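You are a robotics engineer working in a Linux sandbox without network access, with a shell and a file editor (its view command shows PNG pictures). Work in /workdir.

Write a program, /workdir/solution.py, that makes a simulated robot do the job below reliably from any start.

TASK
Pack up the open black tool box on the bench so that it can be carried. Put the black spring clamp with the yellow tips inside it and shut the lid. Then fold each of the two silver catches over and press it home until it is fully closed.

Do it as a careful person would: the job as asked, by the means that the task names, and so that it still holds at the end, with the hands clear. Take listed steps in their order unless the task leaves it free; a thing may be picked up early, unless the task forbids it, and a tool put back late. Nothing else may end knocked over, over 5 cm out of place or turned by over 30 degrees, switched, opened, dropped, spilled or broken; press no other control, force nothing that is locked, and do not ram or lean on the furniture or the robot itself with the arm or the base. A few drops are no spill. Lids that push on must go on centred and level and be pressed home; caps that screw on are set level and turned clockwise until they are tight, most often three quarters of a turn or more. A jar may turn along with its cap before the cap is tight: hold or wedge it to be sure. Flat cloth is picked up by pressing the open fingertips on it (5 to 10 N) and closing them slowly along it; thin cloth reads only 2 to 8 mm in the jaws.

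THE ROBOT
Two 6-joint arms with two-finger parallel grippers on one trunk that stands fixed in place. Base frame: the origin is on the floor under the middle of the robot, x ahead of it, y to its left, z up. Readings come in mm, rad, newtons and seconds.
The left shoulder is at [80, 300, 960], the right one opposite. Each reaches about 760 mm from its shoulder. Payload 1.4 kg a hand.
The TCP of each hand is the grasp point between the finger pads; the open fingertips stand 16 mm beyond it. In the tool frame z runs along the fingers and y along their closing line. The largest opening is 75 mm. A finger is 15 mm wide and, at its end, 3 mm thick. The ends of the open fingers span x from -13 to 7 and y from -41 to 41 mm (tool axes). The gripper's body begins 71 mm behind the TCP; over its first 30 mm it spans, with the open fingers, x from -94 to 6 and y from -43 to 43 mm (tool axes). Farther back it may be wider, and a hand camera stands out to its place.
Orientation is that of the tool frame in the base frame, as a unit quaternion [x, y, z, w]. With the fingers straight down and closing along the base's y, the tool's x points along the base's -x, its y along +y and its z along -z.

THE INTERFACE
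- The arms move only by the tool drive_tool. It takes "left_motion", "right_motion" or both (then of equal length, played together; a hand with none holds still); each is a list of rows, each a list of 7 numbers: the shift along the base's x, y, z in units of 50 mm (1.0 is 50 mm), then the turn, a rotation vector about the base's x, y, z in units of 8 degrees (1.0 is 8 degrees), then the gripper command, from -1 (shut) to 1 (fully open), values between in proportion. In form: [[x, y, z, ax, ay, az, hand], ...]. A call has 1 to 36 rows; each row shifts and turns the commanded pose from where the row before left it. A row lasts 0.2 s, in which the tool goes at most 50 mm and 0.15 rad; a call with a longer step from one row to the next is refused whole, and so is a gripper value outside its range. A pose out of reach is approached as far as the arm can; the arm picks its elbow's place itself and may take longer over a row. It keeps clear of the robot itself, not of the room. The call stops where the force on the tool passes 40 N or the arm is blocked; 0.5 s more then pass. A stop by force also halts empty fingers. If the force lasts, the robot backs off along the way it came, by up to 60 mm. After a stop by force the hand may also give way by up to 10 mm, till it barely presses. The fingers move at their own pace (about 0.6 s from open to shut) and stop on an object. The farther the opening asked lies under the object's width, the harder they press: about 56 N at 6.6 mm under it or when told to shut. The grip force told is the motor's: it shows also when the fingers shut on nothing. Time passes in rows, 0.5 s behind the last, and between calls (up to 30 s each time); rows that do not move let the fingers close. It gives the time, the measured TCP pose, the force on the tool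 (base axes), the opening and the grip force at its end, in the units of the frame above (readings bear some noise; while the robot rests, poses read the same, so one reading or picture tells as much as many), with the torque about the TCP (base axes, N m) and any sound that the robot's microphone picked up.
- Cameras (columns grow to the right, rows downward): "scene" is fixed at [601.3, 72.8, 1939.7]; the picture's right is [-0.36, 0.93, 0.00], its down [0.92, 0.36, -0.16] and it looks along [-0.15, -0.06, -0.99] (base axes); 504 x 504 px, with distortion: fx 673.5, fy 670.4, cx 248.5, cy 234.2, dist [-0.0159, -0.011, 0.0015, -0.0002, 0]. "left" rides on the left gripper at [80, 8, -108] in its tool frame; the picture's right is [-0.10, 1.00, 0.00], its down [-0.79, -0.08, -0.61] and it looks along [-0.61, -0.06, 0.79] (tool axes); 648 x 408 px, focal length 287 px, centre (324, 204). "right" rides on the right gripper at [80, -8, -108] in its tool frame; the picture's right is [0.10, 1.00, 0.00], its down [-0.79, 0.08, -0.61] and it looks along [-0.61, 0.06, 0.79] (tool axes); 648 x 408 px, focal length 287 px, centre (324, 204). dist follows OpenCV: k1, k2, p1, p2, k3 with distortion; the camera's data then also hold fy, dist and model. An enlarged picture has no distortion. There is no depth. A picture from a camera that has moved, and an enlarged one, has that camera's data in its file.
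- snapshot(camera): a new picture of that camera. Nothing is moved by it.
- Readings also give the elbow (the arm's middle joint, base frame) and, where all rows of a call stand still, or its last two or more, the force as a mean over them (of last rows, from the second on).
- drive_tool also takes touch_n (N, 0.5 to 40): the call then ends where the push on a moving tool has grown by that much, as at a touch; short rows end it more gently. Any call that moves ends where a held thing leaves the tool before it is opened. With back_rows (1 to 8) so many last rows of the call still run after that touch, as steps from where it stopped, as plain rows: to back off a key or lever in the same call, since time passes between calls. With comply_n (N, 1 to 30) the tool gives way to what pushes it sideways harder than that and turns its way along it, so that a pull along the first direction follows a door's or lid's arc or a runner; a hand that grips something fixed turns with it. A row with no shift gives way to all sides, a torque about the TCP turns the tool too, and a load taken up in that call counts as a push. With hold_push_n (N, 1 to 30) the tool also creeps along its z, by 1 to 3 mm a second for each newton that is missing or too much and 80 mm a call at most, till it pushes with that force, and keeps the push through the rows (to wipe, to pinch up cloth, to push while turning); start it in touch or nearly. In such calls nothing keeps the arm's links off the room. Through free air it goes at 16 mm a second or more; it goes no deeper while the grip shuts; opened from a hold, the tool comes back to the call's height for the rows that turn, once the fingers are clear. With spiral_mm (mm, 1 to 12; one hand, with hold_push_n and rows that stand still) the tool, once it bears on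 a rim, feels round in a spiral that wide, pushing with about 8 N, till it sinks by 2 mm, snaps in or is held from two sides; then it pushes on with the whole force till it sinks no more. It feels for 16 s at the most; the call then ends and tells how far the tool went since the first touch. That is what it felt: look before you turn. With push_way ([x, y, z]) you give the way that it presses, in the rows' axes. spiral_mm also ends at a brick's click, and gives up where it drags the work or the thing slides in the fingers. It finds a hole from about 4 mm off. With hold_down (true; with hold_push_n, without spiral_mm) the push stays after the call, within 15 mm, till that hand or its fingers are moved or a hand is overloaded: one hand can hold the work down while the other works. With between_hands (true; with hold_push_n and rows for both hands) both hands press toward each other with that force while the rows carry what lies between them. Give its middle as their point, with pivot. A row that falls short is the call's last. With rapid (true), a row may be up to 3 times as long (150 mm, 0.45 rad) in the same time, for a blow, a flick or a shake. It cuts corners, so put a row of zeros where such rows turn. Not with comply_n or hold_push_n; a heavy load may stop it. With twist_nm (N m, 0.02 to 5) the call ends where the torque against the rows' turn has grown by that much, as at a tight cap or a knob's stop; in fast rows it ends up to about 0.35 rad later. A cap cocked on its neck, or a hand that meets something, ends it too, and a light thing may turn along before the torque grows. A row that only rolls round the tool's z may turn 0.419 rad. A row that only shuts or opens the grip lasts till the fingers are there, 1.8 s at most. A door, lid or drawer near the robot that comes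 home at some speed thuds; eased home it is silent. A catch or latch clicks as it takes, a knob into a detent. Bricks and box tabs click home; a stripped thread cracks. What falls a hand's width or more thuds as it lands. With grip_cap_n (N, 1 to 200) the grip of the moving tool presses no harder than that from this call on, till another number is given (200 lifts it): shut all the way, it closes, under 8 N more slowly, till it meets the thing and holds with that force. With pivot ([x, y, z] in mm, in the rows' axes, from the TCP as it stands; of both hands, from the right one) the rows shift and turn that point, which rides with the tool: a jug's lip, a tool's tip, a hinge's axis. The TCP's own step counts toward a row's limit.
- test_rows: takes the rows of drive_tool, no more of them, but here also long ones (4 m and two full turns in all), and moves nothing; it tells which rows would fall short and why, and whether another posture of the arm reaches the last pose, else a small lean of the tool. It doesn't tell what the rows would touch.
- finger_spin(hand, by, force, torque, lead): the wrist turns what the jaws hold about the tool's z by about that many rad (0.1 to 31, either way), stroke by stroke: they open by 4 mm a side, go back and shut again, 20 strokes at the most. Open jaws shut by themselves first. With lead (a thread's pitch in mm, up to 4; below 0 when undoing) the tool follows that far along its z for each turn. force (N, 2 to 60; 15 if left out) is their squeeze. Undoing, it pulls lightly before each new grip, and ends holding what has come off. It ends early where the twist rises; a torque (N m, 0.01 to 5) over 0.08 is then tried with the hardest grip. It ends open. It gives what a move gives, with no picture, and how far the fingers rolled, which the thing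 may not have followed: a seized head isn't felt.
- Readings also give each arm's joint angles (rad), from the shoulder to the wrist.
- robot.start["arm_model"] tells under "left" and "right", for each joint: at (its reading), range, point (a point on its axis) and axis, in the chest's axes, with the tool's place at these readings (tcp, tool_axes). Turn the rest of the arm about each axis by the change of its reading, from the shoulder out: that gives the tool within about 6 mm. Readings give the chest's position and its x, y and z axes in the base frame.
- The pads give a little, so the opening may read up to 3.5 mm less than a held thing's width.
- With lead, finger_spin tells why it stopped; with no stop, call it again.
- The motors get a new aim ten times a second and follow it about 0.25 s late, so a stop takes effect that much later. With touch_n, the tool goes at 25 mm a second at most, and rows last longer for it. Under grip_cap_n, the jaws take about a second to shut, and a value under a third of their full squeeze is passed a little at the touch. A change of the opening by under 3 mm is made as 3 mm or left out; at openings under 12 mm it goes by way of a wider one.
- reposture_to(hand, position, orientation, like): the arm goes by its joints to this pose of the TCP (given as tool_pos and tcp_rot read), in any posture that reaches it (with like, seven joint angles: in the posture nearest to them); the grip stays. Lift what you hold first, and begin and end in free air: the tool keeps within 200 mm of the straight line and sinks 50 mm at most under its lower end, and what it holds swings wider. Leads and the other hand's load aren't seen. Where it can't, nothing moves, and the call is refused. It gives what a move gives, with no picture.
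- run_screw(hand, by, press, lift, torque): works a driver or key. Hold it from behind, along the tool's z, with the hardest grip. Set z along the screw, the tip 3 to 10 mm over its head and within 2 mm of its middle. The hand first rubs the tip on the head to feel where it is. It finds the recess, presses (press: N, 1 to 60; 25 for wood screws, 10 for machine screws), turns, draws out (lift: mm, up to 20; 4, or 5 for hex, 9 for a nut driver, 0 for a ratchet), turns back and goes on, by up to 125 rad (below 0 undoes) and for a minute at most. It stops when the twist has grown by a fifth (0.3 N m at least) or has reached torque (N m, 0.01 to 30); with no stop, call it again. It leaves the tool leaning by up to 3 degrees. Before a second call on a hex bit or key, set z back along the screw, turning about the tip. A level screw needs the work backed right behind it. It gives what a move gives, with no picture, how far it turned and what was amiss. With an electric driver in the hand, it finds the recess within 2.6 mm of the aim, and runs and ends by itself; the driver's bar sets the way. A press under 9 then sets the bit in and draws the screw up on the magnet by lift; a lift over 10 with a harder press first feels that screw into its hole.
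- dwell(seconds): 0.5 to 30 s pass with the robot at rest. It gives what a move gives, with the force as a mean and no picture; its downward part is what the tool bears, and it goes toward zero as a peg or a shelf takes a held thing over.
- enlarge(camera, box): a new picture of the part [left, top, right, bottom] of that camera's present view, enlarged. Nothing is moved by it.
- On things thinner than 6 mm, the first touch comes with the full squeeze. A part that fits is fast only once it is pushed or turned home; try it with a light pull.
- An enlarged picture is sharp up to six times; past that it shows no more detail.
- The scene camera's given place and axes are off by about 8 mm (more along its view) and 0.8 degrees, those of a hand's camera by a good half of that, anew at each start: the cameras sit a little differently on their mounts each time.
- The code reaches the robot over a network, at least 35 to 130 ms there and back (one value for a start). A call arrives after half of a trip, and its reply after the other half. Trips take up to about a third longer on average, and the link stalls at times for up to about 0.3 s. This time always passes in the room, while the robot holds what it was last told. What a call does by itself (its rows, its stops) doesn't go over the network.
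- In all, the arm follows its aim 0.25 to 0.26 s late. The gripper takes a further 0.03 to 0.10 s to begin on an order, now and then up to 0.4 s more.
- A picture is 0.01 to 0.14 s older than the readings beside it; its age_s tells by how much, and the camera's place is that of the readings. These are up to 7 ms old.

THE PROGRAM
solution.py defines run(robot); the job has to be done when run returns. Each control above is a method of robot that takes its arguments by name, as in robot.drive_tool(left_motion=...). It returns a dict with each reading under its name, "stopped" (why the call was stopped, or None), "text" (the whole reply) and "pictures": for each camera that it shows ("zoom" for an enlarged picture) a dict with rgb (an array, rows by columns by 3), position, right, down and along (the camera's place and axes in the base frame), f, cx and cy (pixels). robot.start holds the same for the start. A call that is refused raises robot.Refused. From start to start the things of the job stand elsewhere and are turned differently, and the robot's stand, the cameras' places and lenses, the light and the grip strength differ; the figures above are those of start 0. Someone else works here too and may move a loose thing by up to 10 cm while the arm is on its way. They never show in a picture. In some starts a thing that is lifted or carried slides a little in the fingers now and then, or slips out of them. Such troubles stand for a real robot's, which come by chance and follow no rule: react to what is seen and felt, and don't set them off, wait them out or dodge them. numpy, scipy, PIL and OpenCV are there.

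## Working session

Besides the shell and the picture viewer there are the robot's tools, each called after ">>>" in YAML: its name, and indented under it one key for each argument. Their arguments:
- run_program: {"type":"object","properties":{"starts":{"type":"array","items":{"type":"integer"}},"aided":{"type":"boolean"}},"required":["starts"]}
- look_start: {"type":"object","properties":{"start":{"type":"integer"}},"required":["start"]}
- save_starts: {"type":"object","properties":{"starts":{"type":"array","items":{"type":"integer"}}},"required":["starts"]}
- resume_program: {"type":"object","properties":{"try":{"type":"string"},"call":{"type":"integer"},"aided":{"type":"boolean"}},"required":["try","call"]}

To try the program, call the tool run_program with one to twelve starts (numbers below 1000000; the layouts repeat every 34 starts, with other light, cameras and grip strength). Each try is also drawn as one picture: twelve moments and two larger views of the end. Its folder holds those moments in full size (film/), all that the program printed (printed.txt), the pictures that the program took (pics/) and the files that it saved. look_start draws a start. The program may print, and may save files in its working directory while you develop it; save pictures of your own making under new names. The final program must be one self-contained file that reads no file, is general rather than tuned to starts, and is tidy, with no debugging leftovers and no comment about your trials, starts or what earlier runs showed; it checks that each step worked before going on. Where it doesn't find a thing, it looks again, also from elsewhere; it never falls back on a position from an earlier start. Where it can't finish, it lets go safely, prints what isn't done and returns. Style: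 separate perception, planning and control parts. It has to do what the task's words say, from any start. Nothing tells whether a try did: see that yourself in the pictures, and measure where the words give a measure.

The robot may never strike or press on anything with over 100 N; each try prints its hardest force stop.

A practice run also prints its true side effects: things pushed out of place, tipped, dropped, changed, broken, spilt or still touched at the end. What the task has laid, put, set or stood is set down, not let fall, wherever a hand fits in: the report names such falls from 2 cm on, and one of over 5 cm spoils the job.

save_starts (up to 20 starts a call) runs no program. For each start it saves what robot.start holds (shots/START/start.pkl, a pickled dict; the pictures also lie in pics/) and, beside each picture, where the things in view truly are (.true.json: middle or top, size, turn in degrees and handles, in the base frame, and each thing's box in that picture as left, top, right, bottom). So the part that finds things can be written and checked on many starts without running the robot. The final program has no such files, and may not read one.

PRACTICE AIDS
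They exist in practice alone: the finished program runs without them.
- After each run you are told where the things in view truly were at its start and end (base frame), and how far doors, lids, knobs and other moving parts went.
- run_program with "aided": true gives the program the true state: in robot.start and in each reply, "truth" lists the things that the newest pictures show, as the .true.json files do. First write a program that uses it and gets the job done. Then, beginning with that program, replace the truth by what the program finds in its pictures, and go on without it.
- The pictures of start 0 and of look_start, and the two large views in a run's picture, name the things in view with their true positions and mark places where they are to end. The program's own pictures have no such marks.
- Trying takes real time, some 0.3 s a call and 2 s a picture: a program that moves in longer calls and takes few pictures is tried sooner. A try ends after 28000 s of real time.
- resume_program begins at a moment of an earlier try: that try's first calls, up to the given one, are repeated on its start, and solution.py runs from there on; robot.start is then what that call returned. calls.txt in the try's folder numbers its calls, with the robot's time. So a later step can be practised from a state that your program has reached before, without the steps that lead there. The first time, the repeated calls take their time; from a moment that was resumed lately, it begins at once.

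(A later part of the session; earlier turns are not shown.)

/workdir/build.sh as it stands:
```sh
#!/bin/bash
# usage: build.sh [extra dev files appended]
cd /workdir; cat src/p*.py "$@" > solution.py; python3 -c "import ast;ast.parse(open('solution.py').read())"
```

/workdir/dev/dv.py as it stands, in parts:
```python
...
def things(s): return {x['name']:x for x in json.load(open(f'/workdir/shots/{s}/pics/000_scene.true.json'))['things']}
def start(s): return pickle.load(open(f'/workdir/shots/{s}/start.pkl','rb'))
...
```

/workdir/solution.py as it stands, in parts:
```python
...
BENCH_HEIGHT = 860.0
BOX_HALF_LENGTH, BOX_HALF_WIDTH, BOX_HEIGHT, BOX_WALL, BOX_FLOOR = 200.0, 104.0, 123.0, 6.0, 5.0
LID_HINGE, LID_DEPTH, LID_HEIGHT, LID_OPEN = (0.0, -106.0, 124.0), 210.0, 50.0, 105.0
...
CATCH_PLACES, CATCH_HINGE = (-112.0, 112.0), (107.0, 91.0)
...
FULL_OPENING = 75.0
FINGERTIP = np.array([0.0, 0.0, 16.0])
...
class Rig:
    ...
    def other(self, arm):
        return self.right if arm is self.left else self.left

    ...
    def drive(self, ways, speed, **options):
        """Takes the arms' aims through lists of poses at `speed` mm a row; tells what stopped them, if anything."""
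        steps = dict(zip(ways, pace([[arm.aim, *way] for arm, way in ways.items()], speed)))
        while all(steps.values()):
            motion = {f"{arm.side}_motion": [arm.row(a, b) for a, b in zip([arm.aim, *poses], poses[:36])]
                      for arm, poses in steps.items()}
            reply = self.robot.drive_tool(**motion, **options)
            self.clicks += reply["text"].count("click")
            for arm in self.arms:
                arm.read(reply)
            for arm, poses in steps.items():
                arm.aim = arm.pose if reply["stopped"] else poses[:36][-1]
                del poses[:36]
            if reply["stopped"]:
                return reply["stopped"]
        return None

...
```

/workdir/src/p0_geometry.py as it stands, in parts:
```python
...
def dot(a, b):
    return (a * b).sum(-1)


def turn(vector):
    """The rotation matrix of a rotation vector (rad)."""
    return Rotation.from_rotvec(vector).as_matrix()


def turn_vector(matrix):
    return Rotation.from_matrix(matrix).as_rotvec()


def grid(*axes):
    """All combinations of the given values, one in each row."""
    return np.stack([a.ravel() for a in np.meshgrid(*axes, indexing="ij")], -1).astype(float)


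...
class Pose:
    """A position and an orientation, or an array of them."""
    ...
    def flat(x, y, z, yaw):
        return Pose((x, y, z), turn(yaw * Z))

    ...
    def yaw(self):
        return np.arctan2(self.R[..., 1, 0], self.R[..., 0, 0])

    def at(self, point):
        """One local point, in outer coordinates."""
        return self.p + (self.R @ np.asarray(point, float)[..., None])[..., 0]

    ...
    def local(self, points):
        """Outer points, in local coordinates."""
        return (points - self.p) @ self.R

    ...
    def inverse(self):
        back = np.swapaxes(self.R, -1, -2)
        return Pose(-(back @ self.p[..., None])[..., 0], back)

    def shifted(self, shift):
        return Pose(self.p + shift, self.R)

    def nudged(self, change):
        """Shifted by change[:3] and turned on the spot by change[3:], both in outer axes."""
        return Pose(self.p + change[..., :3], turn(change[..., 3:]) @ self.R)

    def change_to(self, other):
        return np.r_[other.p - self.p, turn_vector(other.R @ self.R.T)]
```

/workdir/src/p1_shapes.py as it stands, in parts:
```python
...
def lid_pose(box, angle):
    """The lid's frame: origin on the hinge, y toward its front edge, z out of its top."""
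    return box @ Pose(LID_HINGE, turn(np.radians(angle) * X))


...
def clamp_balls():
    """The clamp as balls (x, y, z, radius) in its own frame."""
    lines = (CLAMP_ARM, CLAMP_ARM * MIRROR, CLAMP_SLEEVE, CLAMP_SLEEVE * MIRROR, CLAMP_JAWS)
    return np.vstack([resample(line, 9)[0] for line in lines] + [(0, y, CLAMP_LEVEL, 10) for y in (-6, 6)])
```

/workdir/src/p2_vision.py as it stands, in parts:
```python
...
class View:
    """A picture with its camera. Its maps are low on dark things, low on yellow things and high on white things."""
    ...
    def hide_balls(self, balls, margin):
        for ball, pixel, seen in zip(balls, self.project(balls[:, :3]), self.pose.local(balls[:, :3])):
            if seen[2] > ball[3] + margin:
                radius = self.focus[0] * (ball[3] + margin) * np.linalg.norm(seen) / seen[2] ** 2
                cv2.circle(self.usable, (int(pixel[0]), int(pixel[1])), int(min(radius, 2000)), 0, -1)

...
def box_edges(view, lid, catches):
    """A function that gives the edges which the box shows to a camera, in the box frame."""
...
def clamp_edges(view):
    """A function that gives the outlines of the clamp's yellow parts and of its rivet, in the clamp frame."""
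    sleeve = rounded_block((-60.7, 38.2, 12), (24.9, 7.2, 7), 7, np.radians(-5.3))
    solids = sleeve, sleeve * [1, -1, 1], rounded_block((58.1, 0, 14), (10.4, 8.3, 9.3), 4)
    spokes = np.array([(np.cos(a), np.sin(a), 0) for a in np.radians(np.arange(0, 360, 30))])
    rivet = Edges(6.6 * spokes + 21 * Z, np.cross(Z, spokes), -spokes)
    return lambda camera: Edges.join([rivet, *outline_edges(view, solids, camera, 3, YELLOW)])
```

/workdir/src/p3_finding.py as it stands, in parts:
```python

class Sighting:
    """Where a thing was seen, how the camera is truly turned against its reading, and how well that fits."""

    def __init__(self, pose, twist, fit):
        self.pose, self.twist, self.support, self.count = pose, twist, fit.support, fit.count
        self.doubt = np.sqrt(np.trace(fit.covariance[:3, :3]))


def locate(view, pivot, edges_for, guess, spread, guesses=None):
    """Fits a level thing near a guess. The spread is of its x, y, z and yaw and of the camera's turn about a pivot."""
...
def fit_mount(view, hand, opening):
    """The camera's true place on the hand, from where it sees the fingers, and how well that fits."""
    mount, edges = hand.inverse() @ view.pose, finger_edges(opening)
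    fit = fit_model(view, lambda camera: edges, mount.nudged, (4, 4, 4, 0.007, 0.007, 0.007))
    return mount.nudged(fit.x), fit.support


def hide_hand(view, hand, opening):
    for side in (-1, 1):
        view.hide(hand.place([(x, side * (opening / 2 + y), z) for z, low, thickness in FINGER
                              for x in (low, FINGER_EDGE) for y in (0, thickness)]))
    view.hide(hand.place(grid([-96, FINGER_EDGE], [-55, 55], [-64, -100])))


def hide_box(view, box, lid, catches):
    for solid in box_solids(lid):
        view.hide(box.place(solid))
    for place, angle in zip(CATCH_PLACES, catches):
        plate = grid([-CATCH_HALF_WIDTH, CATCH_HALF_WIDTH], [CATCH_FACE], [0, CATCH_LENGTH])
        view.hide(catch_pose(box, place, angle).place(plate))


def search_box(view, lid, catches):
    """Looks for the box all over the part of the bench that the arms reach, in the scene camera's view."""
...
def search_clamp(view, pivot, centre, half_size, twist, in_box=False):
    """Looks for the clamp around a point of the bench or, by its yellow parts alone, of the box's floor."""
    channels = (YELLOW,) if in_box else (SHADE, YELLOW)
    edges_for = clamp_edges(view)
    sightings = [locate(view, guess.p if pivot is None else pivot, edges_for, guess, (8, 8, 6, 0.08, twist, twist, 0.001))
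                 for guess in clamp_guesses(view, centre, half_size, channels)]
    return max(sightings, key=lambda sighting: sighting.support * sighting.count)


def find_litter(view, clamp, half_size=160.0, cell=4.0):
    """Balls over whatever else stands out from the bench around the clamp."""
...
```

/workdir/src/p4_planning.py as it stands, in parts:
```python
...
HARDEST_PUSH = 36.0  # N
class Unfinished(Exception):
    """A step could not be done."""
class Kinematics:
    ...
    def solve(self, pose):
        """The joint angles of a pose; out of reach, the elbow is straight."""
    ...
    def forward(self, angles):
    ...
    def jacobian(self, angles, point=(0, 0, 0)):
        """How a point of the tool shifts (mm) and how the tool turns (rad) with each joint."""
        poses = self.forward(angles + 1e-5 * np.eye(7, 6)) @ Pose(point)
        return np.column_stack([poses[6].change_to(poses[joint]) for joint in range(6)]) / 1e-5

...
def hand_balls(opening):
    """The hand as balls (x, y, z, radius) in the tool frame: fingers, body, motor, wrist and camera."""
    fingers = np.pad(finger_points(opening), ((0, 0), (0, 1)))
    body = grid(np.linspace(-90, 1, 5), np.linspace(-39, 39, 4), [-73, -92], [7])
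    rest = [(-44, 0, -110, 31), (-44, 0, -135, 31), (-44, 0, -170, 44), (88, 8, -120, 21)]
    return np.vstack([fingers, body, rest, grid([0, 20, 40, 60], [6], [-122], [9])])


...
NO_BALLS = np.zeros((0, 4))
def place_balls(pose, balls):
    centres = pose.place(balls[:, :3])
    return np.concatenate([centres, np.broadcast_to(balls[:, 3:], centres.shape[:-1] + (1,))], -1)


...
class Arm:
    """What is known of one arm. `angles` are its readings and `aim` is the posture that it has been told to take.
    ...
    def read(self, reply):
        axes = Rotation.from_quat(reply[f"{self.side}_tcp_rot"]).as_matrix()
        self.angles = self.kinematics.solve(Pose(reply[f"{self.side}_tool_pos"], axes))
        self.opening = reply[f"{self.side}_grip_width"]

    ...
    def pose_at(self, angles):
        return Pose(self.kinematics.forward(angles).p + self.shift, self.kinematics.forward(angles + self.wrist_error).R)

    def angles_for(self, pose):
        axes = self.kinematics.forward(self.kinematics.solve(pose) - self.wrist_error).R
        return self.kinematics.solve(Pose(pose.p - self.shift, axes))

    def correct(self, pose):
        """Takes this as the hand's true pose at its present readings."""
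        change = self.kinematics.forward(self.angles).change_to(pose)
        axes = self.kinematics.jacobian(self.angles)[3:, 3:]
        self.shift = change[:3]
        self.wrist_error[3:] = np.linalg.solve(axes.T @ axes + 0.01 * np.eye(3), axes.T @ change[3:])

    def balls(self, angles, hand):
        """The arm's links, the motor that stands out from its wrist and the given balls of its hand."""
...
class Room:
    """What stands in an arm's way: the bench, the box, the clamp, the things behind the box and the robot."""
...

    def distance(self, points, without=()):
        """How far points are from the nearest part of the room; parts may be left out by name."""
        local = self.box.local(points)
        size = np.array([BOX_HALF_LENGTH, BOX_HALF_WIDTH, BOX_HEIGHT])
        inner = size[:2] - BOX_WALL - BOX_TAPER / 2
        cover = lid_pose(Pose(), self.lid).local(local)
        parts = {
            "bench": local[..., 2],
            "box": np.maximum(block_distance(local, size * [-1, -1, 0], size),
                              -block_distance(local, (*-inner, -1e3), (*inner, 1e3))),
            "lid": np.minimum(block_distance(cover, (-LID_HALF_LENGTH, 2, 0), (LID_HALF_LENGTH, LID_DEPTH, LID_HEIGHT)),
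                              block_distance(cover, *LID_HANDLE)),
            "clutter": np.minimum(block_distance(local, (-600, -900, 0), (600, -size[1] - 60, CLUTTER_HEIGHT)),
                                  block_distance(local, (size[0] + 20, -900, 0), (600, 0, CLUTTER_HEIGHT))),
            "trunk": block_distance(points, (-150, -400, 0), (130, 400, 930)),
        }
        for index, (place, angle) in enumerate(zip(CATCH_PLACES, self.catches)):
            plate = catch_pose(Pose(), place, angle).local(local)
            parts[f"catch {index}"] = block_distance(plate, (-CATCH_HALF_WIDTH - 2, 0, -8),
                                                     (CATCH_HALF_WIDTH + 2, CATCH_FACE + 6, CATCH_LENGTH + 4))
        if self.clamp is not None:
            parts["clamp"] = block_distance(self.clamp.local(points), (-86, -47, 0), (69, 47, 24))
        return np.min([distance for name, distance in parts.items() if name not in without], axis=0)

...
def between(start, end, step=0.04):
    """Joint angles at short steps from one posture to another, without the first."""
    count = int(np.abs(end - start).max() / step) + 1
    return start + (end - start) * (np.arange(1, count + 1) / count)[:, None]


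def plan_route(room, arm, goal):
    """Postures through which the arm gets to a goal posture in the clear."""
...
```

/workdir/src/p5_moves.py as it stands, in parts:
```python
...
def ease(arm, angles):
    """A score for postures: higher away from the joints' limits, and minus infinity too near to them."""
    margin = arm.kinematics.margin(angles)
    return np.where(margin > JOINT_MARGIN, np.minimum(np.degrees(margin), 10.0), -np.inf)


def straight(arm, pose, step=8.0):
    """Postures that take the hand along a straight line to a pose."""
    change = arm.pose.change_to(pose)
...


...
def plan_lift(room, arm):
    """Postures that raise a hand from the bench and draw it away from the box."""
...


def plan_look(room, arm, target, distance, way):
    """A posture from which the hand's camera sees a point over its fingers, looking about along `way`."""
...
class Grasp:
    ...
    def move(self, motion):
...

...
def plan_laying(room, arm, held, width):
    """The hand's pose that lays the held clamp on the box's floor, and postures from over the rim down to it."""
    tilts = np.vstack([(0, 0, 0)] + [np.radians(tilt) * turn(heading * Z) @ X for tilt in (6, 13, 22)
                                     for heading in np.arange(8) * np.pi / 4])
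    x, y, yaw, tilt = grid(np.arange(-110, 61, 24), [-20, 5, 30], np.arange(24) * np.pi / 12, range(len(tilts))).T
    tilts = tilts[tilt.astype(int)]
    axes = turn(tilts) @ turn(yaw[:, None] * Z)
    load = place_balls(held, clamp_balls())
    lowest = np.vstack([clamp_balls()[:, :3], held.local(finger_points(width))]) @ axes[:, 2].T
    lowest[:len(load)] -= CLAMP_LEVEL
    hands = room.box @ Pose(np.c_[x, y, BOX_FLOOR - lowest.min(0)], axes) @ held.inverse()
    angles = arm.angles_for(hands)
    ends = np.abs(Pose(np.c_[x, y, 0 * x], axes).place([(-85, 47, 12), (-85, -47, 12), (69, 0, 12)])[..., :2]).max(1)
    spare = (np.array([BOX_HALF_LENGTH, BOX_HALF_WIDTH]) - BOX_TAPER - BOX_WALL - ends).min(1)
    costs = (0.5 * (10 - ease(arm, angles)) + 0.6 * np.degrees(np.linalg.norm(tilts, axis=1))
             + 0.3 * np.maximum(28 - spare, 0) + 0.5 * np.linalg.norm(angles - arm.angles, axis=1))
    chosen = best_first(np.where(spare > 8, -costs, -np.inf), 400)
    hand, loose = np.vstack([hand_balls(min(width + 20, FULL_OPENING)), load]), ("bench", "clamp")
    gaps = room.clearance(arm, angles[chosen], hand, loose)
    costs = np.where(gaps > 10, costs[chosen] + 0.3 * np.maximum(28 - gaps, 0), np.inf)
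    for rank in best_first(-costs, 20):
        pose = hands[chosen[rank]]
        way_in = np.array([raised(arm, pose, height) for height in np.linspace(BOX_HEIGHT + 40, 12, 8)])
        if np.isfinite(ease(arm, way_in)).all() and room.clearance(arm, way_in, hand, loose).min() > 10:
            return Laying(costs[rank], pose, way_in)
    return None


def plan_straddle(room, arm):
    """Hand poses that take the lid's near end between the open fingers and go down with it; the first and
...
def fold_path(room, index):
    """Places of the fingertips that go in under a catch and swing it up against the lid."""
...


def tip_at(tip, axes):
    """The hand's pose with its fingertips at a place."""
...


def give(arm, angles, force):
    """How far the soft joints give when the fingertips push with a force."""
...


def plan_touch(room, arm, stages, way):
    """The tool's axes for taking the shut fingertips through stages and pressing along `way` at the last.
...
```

```bash
cd /workdir; python3 - <<'EOF'
p='/workdir/src/p5_moves.py'; s=open(p).read()
s=s.replace('''    x, y, yaw, tilt = grid(np.arange(-110, 61, 24), [-20, 5, 30], np.arange(24) * np.pi / 12, range(len(tilts))).T
    tilts = tilts[tilt.astype(int)]
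    axes = turn(tilts) @ turn(yaw[:, None] * Z)
''','''    x, y, yaw, tilt = grid(np.arange(-110, 61, 24), [-20, 5, 30], np.arange(24) * np.pi / 12, range(len(tilts))).T
    axes = turn(tilts)[tilt.astype(int)] @ turn(yaw[:, None] * Z)
''')
s=s.replace('''    hands = room.box @ Pose(np.c_[x, y, BOX_FLOOR - lowest.min(0)], axes) @ held.inverse()
''','''    drop = -lowest.min(0)
    hands = room.box @ Pose(np.c_[x, y, BOX_FLOOR + drop], axes) @ held.inverse()
''')
s=s.replace('''    costs = (0.5 * (10 - ease(arm, angles)) + 0.6 * np.degrees(np.linalg.norm(tilts, axis=1))
             + 0.3 * np.maximum(28 - spare, 0) + 0.5 * np.linalg.norm(angles - arm.angles, axis=1))
''','''    costs = (0.5 * (10 - ease(arm, angles)) + 0.7 * drop + 0.3 * np.maximum(28 - spare, 0)
             + 0.5 * np.linalg.norm(angles - arm.angles, axis=1))
''')
open(p,'w').write(s)
EOF
cat > src/p3b_eyes.py <<'EOF'


class Eyes:
    """The cameras. The room is mapped as the fixed camera sees it; a hand's camera tells where that hand is in it."""

    def __init__(self, robot, room):
        self.robot, self.room, self.scene_pose = robot, room, None

    def picture(self, camera):
        reply = self.robot.snapshot(camera=camera)
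        for arm in self.room.arms:
            arm.read(reply)
        return reply["pictures"][camera]

    def view(self, arm=None, picture=None):
        """A view from a hand's camera or else from the fixed one, with the robot masked out."""
        picture = picture or self.picture(arm.side if arm else "scene")
        view = View(picture, arm.pose @ arm.mount if arm else self.scene_pose)
        for each in self.room.arms:
            if each is arm:
                hide_hand(view, arm.pose, arm.opening)
            else:
                view.hide_balls(each.balls(each.angles, np.vstack([hand_balls(each.opening), each.load])), 14)
        return view

    def find_box(self):
        """Finds the box from above; its standing on the bench sets the fixed camera right."""
        view = self.view()
        seen = search_box(view, self.room.lid, self.room.catches)
        if seen.support < BOX_SEEN:
            return False
        self.room.box = Pose((*seen.pose.p[:2], BENCH_HEIGHT), seen.pose.R)
        self.scene_pose = Pose(self.room.box.p + seen.twist @ (view.pose.p - seen.pose.p), seen.twist @ view.pose.R)
        return True

    def watch_box(self):
        """Follows the box from above; tells by how much it has been moved."""
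        view, box = self.view(), self.room.box
        edges_for = box_edges(view, self.room.lid, self.room.catches)
        seen = max((locate(view, box.p, edges_for, box, (shift, shift, 0.1, shift / 300, 1e-4, 1e-4, 1e-4))
                    for shift in (4, 60)), key=lambda sighting: sighting.merit)
        moved = box.distance_to(seen.pose, BOX_HALF_LENGTH)
        if seen.support < BOX_SEEN or moved < 4:
            return 0.0
        self.room.box = Pose((*seen.pose.p[:2], BENCH_HEIGHT), seen.pose.R)
        return moved

    def sight_box(self, arm, doubt):
        """Sets a hand right, which may be off by about `doubt` mm, by how its camera sees its fingers and the box."""
        picture = self.picture(arm.side)
        if arm.mount_support < 0.85 and arm.opening > FULL_OPENING - 5:
            mount, support = fit_mount(View(picture), arm.kinematics.forward(arm.angles), arm.opening)
            if support > max(arm.mount_support, 0.5):
                arm.mount, arm.mount_support = mount, support
        view, hand, room = self.view(arm, picture), arm.pose, self.room
        spread = doubt * np.array([1, 1, 0.7, 0.001, 0.003, 0.003, 0.003])
        seen = locate(view, hand.p, box_edges(view, room.lid, room.catches), room.box, spread)
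        if seen.support < BOX_SEEN or seen.count < 60:
            return False
        arm.correct(room.box @ seen.pose.inverse() @ Pose(hand.p, seen.twist @ hand.R))
        return True

    def find_clamp(self, arm=None):
        """Searches a new view for the clamp: in the box, then on the bench around it."""
        view, room = self.view(arm), self.room
        pivot, twist = (arm.pose.p, 0.01) if arm else (None, 0.001)
        inside = search_clamp(view, pivot, room.box.at(BOX_FLOOR * Z), BOX_HALF_LENGTH, twist, in_box=True)
        hide_box(view, room.box, room.lid, room.catches)
        outside = search_clamp(view, pivot, room.box.at(150 * Y), 330, twist)
        seen = max(inside, outside, key=lambda sighting: sighting.merit)
        if seen.support < CLAMP_SEEN or seen.count < 40:
            return False
        floor = BENCH_HEIGHT + BOX_FLOOR * room.is_in_box(seen.pose.p)
        room.clamp = Pose((*seen.pose.p[:2], floor), seen.pose.R)
        if not arm and not room.is_in_box(seen.pose.p):
            room.litter = find_litter(view, room.clamp)
        return True

    def sight_clamp(self, arm):
        """Looks at the clamp from close by. A small offset is put down to the hand, the rest to the clamp."""
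        view, hand, room = self.view(arm), arm.pose, self.room
        hide_box(view, room.box, room.lid, room.catches)
        seen = max(locate(view, hand.p, clamp_edges(view), room.clamp, (8, 8, 5, 0.06, 0.006, 0.006, 0.001)),
                   search_clamp(view, hand.p, room.clamp.p, 130, 0.006), key=lambda sighting: sighting.merit)
        if seen.support < CLAMP_SEEN or seen.count < 40:
            return False
        offset = seen.pose.p - room.clamp.p
        share = np.r_[offset[:2] * (np.linalg.norm(offset[:2]) < 12), offset[2]].clip(-6, 6)
        arm.shift = arm.shift - share
        room.clamp = Pose((*(seen.pose.p - share)[:2], room.clamp.p[2]), seen.pose.R)
        return True

    def held_pose(self, arm, guess):
        """How the clamp sits in a hand, in the tool frame; None if it is not seen there."""
        view = self.view(arm)
        fit = fit_model(view, clamp_edges(view), lambda x: guess.nudged(x).inverse() @ arm.mount,
                        (6, 4, 6, 0.08, 0.15, 0.08))
        return guess.nudged(fit.x) if fit.support > CLAMP_SEEN and fit.count > 40 else None
EOF
cat > src/p6_control.py <<'EOF'


# ================================================================================ control

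FRICTION_LAG = np.array([0.003, 0.007, 0.007, 0.006, 0.007, 0.006])  # rad
ROWS_PER_CALL = 36
PUSH_STEP = 2.0  # N


class Mishap(Unfinished):
    """A step went wrong in a way that a new try may mend."""


def paced(paths, speed, rest):
    """Cuts the arms' equally long paths into rows of at most `speed` mm that start and end gently."""
    sizes = []
    for arm, path in paths.items():
        poses = arm.kinematics.forward(path)
        turns = turn_vector(poses.R[1:] @ np.swapaxes(poses.R[:-1], 1, 2))
        sizes += [np.linalg.norm(np.diff(poses.p, axis=0), axis=1), 300 * np.linalg.norm(turns, axis=1)]
    ends = np.r_[0, np.cumsum(np.max(sizes, axis=0) + 1e-6)]
    time = np.r_[np.linspace(0, 1, int(1.5 * ends[-1] / speed) + 2), np.ones(rest)]
    marks = ends[-1] * time ** 2 * (3 - 2 * time)
    return {arm: np.column_stack([np.interp(marks, ends, joint) for joint in path.T]) for arm, path in paths.items()}


def rows_for(arm, aims):
    """The rows of drive_tool that lead from the first of these aims through the others."""
    poses = arm.kinematics.forward(aims)
    turns = np.degrees(turn_vector(poses.R[1:] @ np.swapaxes(poses.R[:-1], 1, 2)))
    grip = np.full(len(turns), 2 * arm.grip / FULL_OPENING - 1)
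    return np.column_stack([np.diff(poses.p, axis=0) / 50, turns / 8, grip]).tolist()


class Rig:
    """Moves the arms, and counts the clicks that it hears."""

    def __init__(self, robot, room):
        self.robot, self.room, self.clicks = robot, room, 0

    def drive(self, ways, speed, rest=0):
        """Takes the arms' aims through equally long lists of joint angles; `rest` still rows follow."""
        steps = paced({arm: np.array([arm.aim, *way]) for arm, way in ways.items()}, speed, rest)
        for first in range(0, len(next(iter(steps.values()))) - 1, ROWS_PER_CALL):
            aims = {arm: path[first:first + ROWS_PER_CALL + 1] for arm, path in steps.items()}
            reply = self.robot.drive_tool(**{f"{arm.side}_motion": rows_for(arm, aims[arm]) for arm in aims})
            self.clicks += reply["text"].count("click")
            for arm in self.room.arms:
                arm.read(reply)
            for arm in aims:
                arm.aim = arm.angles if reply["stopped"] else aims[arm][-1]
            if reply["stopped"]:
                raise Mishap(f"a move was cut short ({reply['stopped']})")

    def set_grip(self, arm, opening):
        arm.grip = float(opening)
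        self.drive({arm: [arm.aim]}, 10, rest=2)

    def follow(self, arm, postures, speed, touching=False):
        """Goes through postures, aiming beyond each by what friction and sag hold the joints back."""
        path = [arm.angles]
        for posture in postures:
            path += list(between(path[-1], posture))
        heading = np.clip(np.diff(path, axis=0) / 0.0007, -1, 1)
        self.drive({arm: path[1:] + arm.sag + FRICTION_LAG * heading}, speed)
        if not touching:
            sag = (arm.aim - arm.angles - FRICTION_LAG * heading[-1]).clip(-0.03, 0.03)
            arm.sag = np.where(np.abs(heading[-1]) == 1, sag, arm.sag)

    def settle(self, arm, goal, tolerance=1.5):
        """Brings the hand right to a posture that it is near."""
        for _ in range(3):
            shifts = arm.kinematics.jacobian(arm.angles)[:3] * (goal - arm.angles)
            if np.linalg.norm(shifts.sum(1)) < tolerance:
                break
            self.follow(arm, [np.where(np.linalg.norm(shifts, axis=0) > tolerance / 2, goal, arm.angles)], 10)

    def travel(self, arm, goal):
        """Goes to a posture along a free route."""
        for stop in plan_route(self.room, arm, goal):
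            self.follow(arm, [stop], 25 if len(arm.load) else 40)

    def lower(self, arm, pose):
        """Sinks to a pose, and on past it till what the hand holds rests on something."""
        for depth in (7, 14, 21):
            goal = pose.shifted(-depth * Z)
            self.follow(arm, straight(arm, goal), 5, touching=True)
            if arm.pose.p[2] - goal.p[2] > 3.5:
                return

    def press(self, ways):
        """Pushes with the arms' fingertips along their ways, harder and harder, and lets up when something clicks.

        The joints are aimed off by as much as the push makes them give, and the fingertips are kept from sliding.
        """
        def tip(arm):
            return arm.kinematics.forward(arm.angles) @ Pose(FINGERTIP)

        clicks, aims, tips = self.clicks, {arm: [arm.aim] for arm in ways}, {arm: tip(arm) for arm in ways}
        for force in np.arange(0, HARDEST_PUSH, PUSH_STEP):
            errors = {arm: tip(arm).change_to(tips[arm]) for arm in ways}
            if self.clicks > clicks or any(-dot(errors[arm][:3], ways[arm]) > 30 + force for arm in ways):
                break
            steps = {}
            for arm, way in ways.items():
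                slide = np.r_[0.6 * (errors[arm][:3] - way * dot(errors[arm][:3], way)), 0.3 * errors[arm][3:]]
                back = np.linalg.solve(arm.kinematics.jacobian(arm.angles, FINGERTIP), slide)
                steps[arm] = [arm.aim + give(arm, arm.angles, PUSH_STEP * way) + back]
            self.drive(steps, 10, rest=2)
        self.drive(aims, 12)
        return self.clicks > clicks
EOF
cat > src/p7_task.py <<'EOF'


# =================================================================================== task

# Where each hand looks at the box from: the point looked at, the distance and the way, in the box frame.
LOOKOUTS = {"left": (((0, 100, 80), 450, (0.3, -1, -0.6)), ((0, 100, 80), 430, (0.7, -0.7, -0.9))),
            "right": (((-60, -80, 130), 430, (1, 0.3, -0.7)), ((-60, -60, 130), 430, (0.7, 0.7, -0.8)))}
SEARCH_PLACES = ((-110, 190, 0), (110, 190, 0), (0, 0, 0), (-260, 60, 0), (260, 60, 0))
STAND_OFF = 10.0
PRESS_HEIGHT, BRACE_HEIGHT = 143.0, 150.0
TRIES = 3


class Packer:
    """The steps of the job."""

    def __init__(self, robot):
        self.left, self.right = Arm(robot.start, "left"), Arm(robot.start, "right")
        self.room = Room((self.left, self.right))
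        self.eyes, self.rig = Eyes(robot, self.room), Rig(robot, self.room)

    def survey(self):
        """Finds the box and lifts the hands off the bench."""
        if not any(self.eyes.find_box() for _ in range(TRIES)):
            raise Unfinished("the tool box is not to be seen")
        for arm in self.room.arms:
            self.rig.follow(arm, plan_lift(self.room, arm), 25)

    def take_bearings(self, arm):
        """Brings a hand to where it sees the whole box, and sets it right by what it sees."""
        room = self.room
        self.rig.set_grip(arm, FULL_OPENING)
        for target, distance, way in LOOKOUTS[arm.side]:
            self.rig.travel(arm, plan_look(room, arm, room.box.at(target), distance, room.box.R @ way))
            self.eyes.watch_box()
            if self.eyes.sight_box(arm, 15):
                return
        raise Mishap(f"the {arm.side} hand's camera does not find the box")

    def find_clamp(self):
        """Looks for the clamp from above, then with the hand's camera from one place after another."""
        arm, room = self.left, self.room
        self.take_bearings(arm)
        if self.eyes.find_clamp() or self.eyes.find_clamp(arm):
            return
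        for place in SEARCH_PLACES:
            self.rig.travel(arm, plan_look(room, arm, room.box.at(place), 340, -Z))
            if self.eyes.find_clamp(arm):
                return
        raise Unfinished("the clamp is not to be seen")

    def close_in(self, grasp, stage):
        """Goes to a stage of the way down to the clamp and looks; tells whether the grasp still suits."""
        arm, room = self.left, self.room
        self.rig.follow(arm, grasp.way_in(arm)[min(stage, 1):stage + 1], 12)
        before = room.clamp
        if not self.eyes.sight_clamp(arm):
            raise Mishap("the clamp is no longer where it was")
        grasp.move(room.clamp @ before.inverse())
        return before.distance_to(room.clamp, 80) < 10

    def take_clamp(self):
        """Grips the clamp and lifts it a little."""
        arm, rig = self.left, self.rig
        for _ in range(TRIES):
            grasp = plan_grasp(self.room, arm)
            rig.set_grip(arm, grasp.opening)
            rig.travel(arm, grasp.way_in(arm)[0])
            if self.close_in(grasp, 0) and self.close_in(grasp, 2):
                break
        else:
            raise Mishap("the clamp does not stay in its place")
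        way_in = grasp.way_in(arm)
        rig.settle(arm, way_in[2])
        rig.follow(arm, way_in[3:], 8, touching=True)
        rig.set_grip(arm, grasp.width + 8)
        rig.follow(arm, straight(arm, grasp.snug.shifted(-1.5 * Z)), 5, touching=True)
        rig.set_grip(arm, 0)
        if not grasp.width - 9 < arm.opening < grasp.width + 6:
            rig.set_grip(arm, grasp.opening)
            rig.follow(arm, way_in[::-1], 12)
            raise Mishap("the fingers did not close on the clamp as planned")
        self.room.clamp, arm.load = None, place_balls(grasp.held, clamp_balls())
        rig.follow(arm, way_in[3:1:-1], 8)
        return grasp

    def lay_clamp(self, grasp):
        """Carries the clamp over the box, lays it on the floor and draws the hand out."""
        arm, rig, room, held = self.left, self.rig, self.room, grasp.held
        laying = None
        for _ in range(TRIES):
            before, held = held, self.eyes.held_pose(arm, held) or held
            arm.load = place_balls(held, clamp_balls())
            if laying and self.eyes.watch_box() == 0 and before.distance_to(held, 80) < 6:
                break
            laying = plan_laying(room, arm, held, grasp.width)
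            if laying is None:
                raise Mishap("the clamp cannot be laid in the box as it is held")
            rig.travel(arm, laying.way_in[0])
        rig.follow(arm, laying.way_in[1:], 15)
        rig.lower(arm, laying.pose)
        rig.follow(arm, straight(arm, arm.pose.shifted(-1.0 * Z)), 5, touching=True)
        rig.set_grip(arm, min(grasp.width + 20, FULL_OPENING))
        arm.load = NO_BALLS
        rig.follow(arm, laying.way_in[::-1], 15)

    def stow_clamp(self):
        for _ in range(2 * TRIES):
            self.find_clamp()
            if self.room.is_in_box(self.room.clamp.p):
                self.room.clamp = None
                return
            self.lay_clamp(self.take_clamp())
        raise Unfinished("the clamp could not be put in the box")

    def lower_lid(self):
        """Takes the lid's end between the open fingers and brings it down on the box."""
        arm, rig, room = self.right, self.rig, self.room
        self.take_bearings(arm)
        poses = plan_straddle(room, arm)
        rig.travel(arm, arm.angles_for(poses[0]))
        self.eyes.sight_box(arm, 6)
        rig.settle(arm, arm.angles_for(poses[0]))
        rig.follow(arm, straight(arm, poses[1]), 10)
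        rig.follow(arm, [arm.angles_for(pose) for pose in poses[2:-1]], 22, touching=True)
        rig.follow(arm, straight(arm, poses[-1]), 6, touching=True)
        room.lid = 0.0

    def come_up_to(self, arm, spot, way):
        """Brings the shut fingertips to stand off a spot that they are to press along `way`."""
        axes = plan_touch(self.room, arm, [(spot - 4 * STAND_OFF * way, ()), (spot, ())], way)
        self.rig.set_grip(arm, 0)
        self.rig.travel(arm, arm.angles_for(tip_at(spot - 4 * STAND_OFF * way, axes)))
        self.stand_off(arm, spot, way, axes)

    def stand_off(self, arm, spot, way, axes):
        pose = tip_at(spot - STAND_OFF * way, axes)
        self.rig.follow(arm, straight(arm, pose), 10)
        self.rig.settle(arm, arm.angles_for(pose))

    def back_off(self, arm, way):
        self.rig.follow(arm, straight(arm, arm.pose.shifted(-3 * STAND_OFF * way)), 15)

    def shut_lid(self):
        clicks = self.rig.clicks
        self.lower_lid()
        self.take_bearings(self.right)
        if self.rig.clicks == clicks:
            self.come_up_to(self.left, lid_pose(self.room.box, 0).at((-100, LID_DEPTH - 22, LID_HEIGHT)), -Z)
            self.rig.press({self.left: -Z})
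            self.back_off(self.left, -Z)

    def close_catch(self, index):
        """Folds a catch over with the left hand and presses it home, while the right hand backs the box."""
        arm, rig, room = self.left, self.rig, self.room
        self.take_bearings(arm)
        place, inward = CATCH_PLACES[index], -room.box.R[:, 1]
        spot = room.box.at((place, CATCH_HINGE[0] + 15, PRESS_HEIGHT))
        path, own = fold_path(room, index), (f"catch {index}",)
        stages = [(tip, ()) for tip in path[:3]] + [(tip, own) for tip in path[3::2]] + [(spot, own)]
        axes = plan_touch(room, arm, stages, inward)
        rig.set_grip(arm, 0)
        rig.travel(arm, arm.angles_for(tip_at(path[0], axes)))
        self.eyes.sight_box(arm, 6)
        rig.settle(arm, arm.angles_for(tip_at(path[0], axes)))
        rig.follow(arm, arm.angles_for(tip_at(path[1:3], axes)), 10)
        rig.follow(arm, arm.angles_for(tip_at(path[3:], axes)), 10, touching=True)
        room.catches[index] = 0.0
        self.stand_off(arm, spot, inward, axes)
        self.come_up_to(self.right, room.box.at((place - 5, LID_HINGE[1], BRACE_HEIGHT)), -inward)
        clicked = rig.press({arm: inward, self.right: -inward})
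        self.back_off(arm, inward)
        self.back_off(self.right, -inward)
        return clicked

    def clear_hands(self):
        for arm in self.room.arms:
            self.take_bearings(arm)


def run(robot):
    packer = Packer(robot)
    try:
        packer.survey()
        packer.stow_clamp()
        packer.shut_lid()
        for index in range(len(CATCH_PLACES)):
            packer.close_catch(index)
        packer.clear_hands()
    except Unfinished as trouble:
        print(f"Not done: {trouble}.")
EOF
python3 - <<'EOF'
p='/workdir/src/p0_geometry.py'; s=open(p).read()
s=s.replace('''        return np.r_[other.p - self.p, turn_vector(other.R @ self.R.T)]
''','''        return np.r_[other.p - self.p, turn_vector(other.R @ self.R.T)]

    def distance_to(self, other, radius):
        """How far at most the points within a radius go on the way to another pose."""
        change = self.change_to(other)
        return np.linalg.norm(change[:3]) + radius * np.linalg.norm(change[3:])
'''); open(p,'w').write(s)
p='/workdir/src/p3_finding.py'; s=open(p).read()
s=s.replace('''        self.doubt = np.sqrt(np.trace(fit.covariance[:3, :3]))
''','''        self.merit = fit.support * fit.count
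''').replace("key=lambda sighting: sighting.support * sighting.count","key=lambda sighting: sighting.merit")
s=s.replace('''

class Sighting:''','''

BOX_SEEN, CLAMP_SEEN = 0.45, 0.4  # the share of a thing's edges that has to be found


class Sighting:''',1)
open(p,'w').write(s)
p='/workdir/src/p4_planning.py'; s=open(p).read()
s=s.replace('''    def distance(self, points, without=()):''','''    def is_in_box(self, point):
        return bool((np.abs(self.box.local(point)[:2]) < (BOX_HALF_LENGTH, BOX_HALF_WIDTH)).all())

    def distance(self, points, without=()):''')
open(p,'w').write(s)
EOF
cat > dev/log.py <<'EOF'


# ---- development logging (never in the final file)
import pickle as _pk, time as _tm, traceback as _tb
np.set_printoptions(precision=1, suppress=True, linewidth=220)
_F = open("dbg.txt", "w"); _LOG = []; _T = {}; _S = {"n": 0, "pic": 0}
def _w(*a): print(*a, file=_F, flush=True)
def _deg(x): x = np.array(x, float); x[..., 3:] = np.degrees(x[..., 3:]); return x
class _Proxy:
    def __init__(s, r): s.r = r; s.start = r.start; s.Refused = r.Refused; s.truth(r.start)
    def truth(s, rep):
        for t in rep.get("truth") or []: _T[t["name"]] = t
    def drive_tool(s, **k):
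        rep = s.r.drive_tool(**k); _S["n"] += 1; _S["rep"] = rep
        extra = [l for l in rep["text"].split("\n") if l and not l.startswith(("left_", "right_", "chest", "clock", "truth"))]
        if rep["stopped"] or any("heard" in l or "short" in l for l in extra): _w("   !! call", _S["n"], rep["stopped"], extra)
        return rep
    def snapshot(s, camera):
        rep = s.r.snapshot(camera=camera); _S["n"] += 1; _S["pic"] += 1; s.truth(rep); _S["picture"] = rep["pictures"][camera]; _S["cam"] = camera; _S["truth"] = rep.get("truth"); return rep
    def __getattr__(s, n): return getattr(s.r, n)
def _state(room):
    return dict(box=room.box and (room.box.p, room.box.R), clamp=room.clamp and (room.clamp.p, room.clamp.R), lid=room.lid, catches=list(room.catches), litter=room.litter,
                arms=[{k: ((v.p, v.R) if isinstance(v, Pose) else np.copy(v)) for k, v in a.__dict__.items() if k not in ("kinematics", "side")} for a in room.arms])
def _true(room):
    out = ""
    if "tool box" in _T:
        tb = Pose.flat(*_T["tool box"]["centre"][:2], 860, 0); out += f"TRUE box {tb.p[:2]} {_T['tool box'].get('yaw')}"
        out += " " + str([_T[n].get("now") for n in ("tool box lid", "tool box right catch", "tool box left catch") if n in _T])
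        if "spring clamp" in _T and room.clamp is not None:
            t = _T["spring clamp"]; c = Pose.flat(*t["handles"][0][:2], 860, np.radians(t["yaw"])) @ Pose((43, 0, 0))
            out += f" clamp err {_deg((tb.inverse() @ c).change_to(room.box.inverse() @ room.clamp))[[0, 1, 5]]}"
    return out
_locate, _fitm = locate, fit_model
def fit_model(*a, **k):
    f = _fitm(*a, **k); _S.setdefault("fits", []).append((round(float(f.support), 2), f.count)); return f
def _eye(name):
    f = getattr(Eyes, name)
    def g(self, *a, **k):
        before = _state(self.room); sp = self.scene_pose; _S["fits"] = []; arm = a[0] if a and isinstance(a[0], Arm) else None; h = arm and arm.pose; t = _tm.process_time()
        r = f(self, *a, **k)
        if name != "held_pose": show = r
        else: show = r and _deg(a[1].change_to(r))
        _w(f"  [{_S['n']}/p{_S['pic']}] {name} {arm.side if arm else ''} -> {show}", sorted(_S["fits"], key=lambda f: -f[0] * f[1])[:3], f"hand+={_deg(h.change_to(arm.pose))}" if arm else "", _true(self.room), f"{_tm.process_time() - t:.1f}s")
        _LOG.append(dict(name=name, n=_S["pic"], side=arm and arm.side, pic=_S["picture"], before=before, after=_state(self.room), scene=sp and (sp.p, sp.R), truth=_S["truth"], args=[(x.p, x.R) if isinstance(x, Pose) else x for x in a if not isinstance(x, Arm)]))
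        return r
    setattr(Eyes, name, g)
for _n in [n for n, v in Eyes.__dict__.items() if callable(v) and n not in ("__init__", "picture", "view")]: _eye(_n)
def _step(name):
    f = getattr(Packer, name)
    def g(self, *a, **k):
        _w(f"[{_S['n']}] {name}", *[x.side if isinstance(x, Arm) else x for x in a if isinstance(x, (Arm, int))])
        try: return f(self, *a, **k)
        except Exception as e: _w(f"  raised in {name}: {e!r}"); raise
    setattr(Packer, name, g)
for _n in [n for n, v in Packer.__dict__.items() if callable(v) and n != "__init__"]: _step(_n)
_follow, _grip, _drive, _press, _pg, _pl = Rig.follow, Rig.set_grip, Rig.drive, Rig.press, plan_grasp, Packer.lay_clamp
def _fol(self, arm, postures, speed, *a, **k):
    _follow(self, arm, postures, speed, *a, **k); e = _deg(arm.pose_at(postures[-1]).change_to(arm.pose))
    _w(f"    [{_S['n']}] follow {arm.side[0]} at {self.room.box.local(arm.pose.p).round()} err {e[:3]} {np.linalg.norm(e[3:]):.1f}d F {np.round(_S['rep'][arm.side + '_force'])} w {arm.opening:.0f}", "touch" if k.get("touching") else "")
def _gr(self, arm, opening, *a, **k): _grip(self, arm, opening, *a, **k); _w(f"    [{_S['n']}] grip {arm.side[0]} {opening:.0f} -> {arm.opening:.1f}")
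def _dr(self, ways, *a, **k):
    _drive(self, ways, *a, **k)
    if _S.get("press"): _w(f"     [{_S['n']}] press", *[f"{a.side[0]} {self.room.box.local(a.pose.at(FINGERTIP))} F {np.round(_S['rep'][a.side + '_force'])} off {np.linalg.norm(a.kinematics.forward(a.aim).p - a.kinematics.forward(a.angles).p):.0f}" for a in ways])
def _pr(self, ways, *a, **k):
    _S["press"] = True; _w("    press axes", *[(a.pose.R[:, 2] * 100).round() for a in ways])
    try: r = _press(self, ways, *a, **k); _w("    press ->", r); return r
    finally: _S["press"] = False
def plan_grasp(room, arm):
    g = _pg(room, arm); _w("    grasp site", g.held.inverse().p[:2].round(), "lean", round(np.degrees(np.arcsin(g.snug.R[2, 1]))), "tilt", round(np.degrees(np.arccos(-g.snug.R[2, 2]))), "clamp", room.box.local(room.clamp.p), round(np.degrees(room.clamp.yaw)), "litter", len(room.litter)); return g
Rig.follow, Rig.set_grip, Rig.drive, Rig.press = _fol, _gr, _dr, _pr
_run = run
def run(robot):
    try: _run(_Proxy(robot))
    except Exception: _w(_tb.format_exc()); print(_tb.format_exc()[-600:])
    finally: _pk.dump((robot.start, _LOG), open("log.pkl", "wb"))
EOF
ls src; ./build.sh dev/log.py
cat > dev/t2.py <<'EOF'
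from dv import *
def show(R):
    e=Rotation.from_matrix(R).as_euler('ZYZ',degrees=True); return np.array([180-e[1],e[0],e[2]]).round()
seen=set()
for s in range(34):
    st=start(s); T=things(s); b=tuple(T['tool box']['centre'][:2])
    if b in seen: continue
    seen.add(b); L,R=arms=[Arm(st,'left'),Arm(st,'right')]
    room=Room(arms,Pose((*b,860.))); out=[]
    try:
        for a in arms: a.angles=plan_lift(room,a)[-1]
        for a in arms:
            t,d,w=LOOKOUTS[a.side][0]; g=plan_look(room,a,room.box.at(t),d,w); out.append(len(plan_route(room,a,g))); a.angles=g; out.append(room.box.local(a.pose.p).round())
        P=plan_straddle(room,R); out.append(len(plan_route(room,R,R.angles_for(P[0])))); room.lid=0; R.angles=R.angles_for(P[-1]); out.append(len(plan_route(room,R,g))); R.angles=g
        sp=lid_pose(room.box,0).at((-100,LID_DEPTH-22,LID_HEIGHT)); out.append(show(plan_touch(room,L,[(sp+40*Z,()),(sp,())],-Z)))
        for i,place in enumerate(CATCH_PLACES):
            spot=room.box.at((place,122,143)); path,own=fold_path(room,i),(f"catch {i}",)
            ax=plan_touch(room,L,[(tip, ()) for tip in path[:3]] + [(tip, own) for tip in path[3::2]] + [(spot, own)],-Y); out+=['L',show(ax)]; room.catches[i]=0
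            sp=room.box.at((place-5,-106,150)); out+=['R',show(plan_touch(room,R,[(sp-40*Y,()),(sp,())],Y))]
    except Unfinished as e: out.append(e)
    print(b,*out)
EOF
cd dev; time python3 t2.py
```

```text
p0_geometry.py
p1_shapes.py
p2_vision.py
p3_finding.py
p3b_eyes.py
p4_planning.py
p5_moves.py
p6_control.py
p7_task.py
(570.0, 15.0) 1 [-147.  333.  243.] 2 [-295. -162.  300.] 2 3 [ 30. -45.  60.] L [ 83. -67. -90.] R [75. 86. 68.] L [ 82. -60.  83.] R [ 75.  70. -75.]
(520.0, -85.0) 1 [-118.  332.  267.] 2 [-311. -101.  295.] the lid is out of reach
(620.0, 15.0) 1 [-116.  362.  221.] 3 [-295. -162.  300.] 2 3 [ 30. -15. 112.] L [ 83. -67. -90.] R [75. 86. 60.] L [ 82. -60.  83.] R [ 82.  68. -75.]
(570.0, -35.0) 1 [-133.  329.  260.] 3 [-293. -161.  302.] 2 3 [ 30. -45. -98.] L [ 83. -75. -90.] R [75. 78. 83.] L [ 82. -68.  83.] R [82. 60. 67.]
(520.0, -35.0) 1 [-134.  328.  260.] 3 [-300. -158.  295.] 1 3 [  22.  -40. -112.] L [ 83. -67. -90.] R [75. 78. 90.] L [ 83. -75. -90.] R [82. 68. 68.]
(620.0, -35.0) 1 [-102.  362.  232.] 3 [-294. -161.  301.] 2 3 [  30.  -45. -128.] L [ 83. -75. -90.] R [75. 78. 90.] L [ 82. -68.  83.] R [ 75.  63. -67.]
(520.0, 15.0) 1 [-147.  296.  286.] 3 [-273. -200.  307.] 2 3 [ 22. -20. 112.] L [ 82. -60. -90.] R [75. 86. 75.] L [ 83. -67. -90.] R [82. 75. 67.]
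(570.0, -85.0) 1 [-118.  332.  267.] 3 [-303. -157.  290.] 1 3 [ 30. -30. -90.] L [ 83. -75. -90.] R [75. 70. 75.] L [ 82. -75.  82.] R [82. 60. 67.]
(620.0, -85.0) 1 [-117.  332.  267.] 2 [-303. -133.  300.] 2 3 [ 38. -25. -83.] L [ 83. -75. -90.] R [75. 70. 75.] L [ 83. -68.  90.] R [82. 45. 68.]
real	0m46.030s
user	0m43.748s
sys	0m1.763s
```

>>> run_program:
  starts: [0]
  aided: true

```text
start 0: the program ran to its end; ended at 0 s after 1 calls; force stops 0; side effects: none; picture: runs/011_start0/film.png
truly, at the start (base frame, mm): spring clamp middle [617.0, 238.0, 873.0], turned -115.0 degrees; tool box middle [570.0, 15.0, 921.0], turned 180.0 degrees; tool box lid middle [570.0, -159.0, 1079.0], turned to 105.0 degrees (shut 0.0, open 105.0); tool box left catch middle [682.0, 155.0, 939.0], turned to 100.0 degrees (shut 0.0, open 100.0); tool box right catch middle [458.0, 155.0, 939.0], turned to 100.0 degrees (shut 0.0, open 100.0); a tuning peg middle [483.0, -315.0, 939.0], turned to -0.0 degrees (shut -180.0, open 180.0); microfibre cloth middle [415.0, -457.0, 863.0], its own corners [[487.0, -537.0, 863.0], [494.0, -390.0, 866.0], [347.0, -380.0, 866.0], [340.0, -527.0, 864.0]], 100% lying open; low e tuning peg middle [483.0, -365.0, 939.0], turned to -180.0 degrees (shut -180.0, open 180.0); b tuning peg middle [597.0, -315.0, 939.0], turned to -90.0 degrees (shut -180.0, open 180.0); top e tuning peg middle [597.0, -365.0, 939.0], turned to 0.0 degrees (shut -180.0, open 180.0); cork neck rest middle [540.0, -530.0, 893.0], turned 90.0 degrees; marker pen middle [730.0, 200.0, 869.0], turned 90.0 degrees
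truly, at the end (base frame, mm): spring clamp middle [617.0, 238.0, 873.0], turned -115.0 degrees; tool box middle [570.0, 15.0, 921.0], turned 180.0 degrees; tool box lid middle [570.0, -159.0, 1079.0], turned to 105.0 degrees (shut 0.0, open 105.0); tool box left catch middle [682.0, 155.0, 939.0], turned to 100.0 degrees (shut 0.0, open 100.0); tool box right catch middle [458.0, 155.0, 939.0], turned to 100.0 degrees (shut 0.0, open 100.0); a tuning peg middle [483.0, -315.0, 939.0], turned to -0.0 degrees (shut -180.0, open 180.0); microfibre cloth middle [415.0, -457.0, 863.0], its own corners [[487.0, -537.0, 863.0], [494.0, -390.0, 866.0], [347.0, -380.0, 866.0], [340.0, -527.0, 864.0]], 100% lying open; low e tuning peg middle [483.0, -365.0, 939.0], turned to -180.0 degrees (shut -180.0, open 180.0); b tuning peg middle [597.0, -315.0, 939.0], turned to -90.0 degrees (shut -180.0, open 180.0); top e tuning peg middle [597.0, -365.0, 939.0], turned to 0.0 degrees (shut -180.0, open 180.0); cork neck rest middle [540.0, -530.0, 893.0], turned 90.0 degrees; marker pen middle [730.0, 200.0, 869.0], turned 90.0 degrees
truly, parts that move: tool box lid turns from 0 (shut) to 105 (open) degrees: 105 at the start, 105 to 105 on the way, 105 at the end; tool box left catch turns from 0 (shut) to 100 (open) degrees: 100 at the start, 100 to 100 on the way, 100 at the end; tool box right catch turns from 0 (shut) to 100 (open) degrees: 100 at the start, 100 to 100 on the way, 100 at the end; a tuning peg turns from -180 (shut) to 180 (open) degrees: -0 at the start, -0 to -0 on the way, -0 at the end; low e tuning peg turns from -180 (shut) to 180 (open) degrees: -180 at the start, -180 to -180 on the way, -180 at the end; b tuning peg turns from -180 (shut) to 180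 (open) degrees: -90 at the start, -90 to -90 on the way, -90 at the end; top e tuning peg turns from -180 (shut) to 180 (open) degrees: 0 at the start, 0 to 0 on the way, 0 at the end
~~~~~~~~~~^^
  File "solution.py", line 1425, in g
    r = f(self, *a, **k)
  File "solution.py", line 542, in find_box
    view = self.view()
  File "solution.py", line 531, in view
    picture = picture or self.picture(arm.side if arm else "scene")
                         ~~~~~~~~~~~~^^^^^^^^^^^^^^^^^^^^^^^^^^^^^^
  File "solution.py", line 526, in picture
    arm.read(reply)
    ~~~~~~~~^^^^^^^
  File "solution.py", line 738, in read
    axes = Rotation.from_quat(reply[f"{self.side}_tcp_rot"]).as_matrix()
                              ~~~~~^^^^^^^^^^^^^^^^^^^^^^^^
KeyError: 'left_tcp_rot'
```

```bash
cd /workdir; python3 - <<'EOF'
p='/workdir/src/p3b_eyes.py'; s=open(p).read()
s=s.replace('''        reply = self.robot.snapshot(camera=camera)
        for arm in self.room.arms:
            arm.read(reply)
        return reply["pictures"][camera]
''','''        return self.robot.snapshot(camera=camera)["pictures"][camera]
''')
open(p,'w').write(s)
p='/workdir/dev/log.py'; s=open(p).read()
s=s.replace('''        if name != "held_pose": show = r
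''','''        if arm:
            m = arm.kinematics.forward(arm.angles).inverse() @ View(_S["picture"]).pose; d = np.linalg.norm(np.abs(m.p) - [80, 8, 108])
            if d > 1: _w("   creep", m.p)
        if name != "held_pose": show = r
''')
open(p,'w').write(s)
EOF
./build.sh dev/log.py
```

```text
(no output)
```

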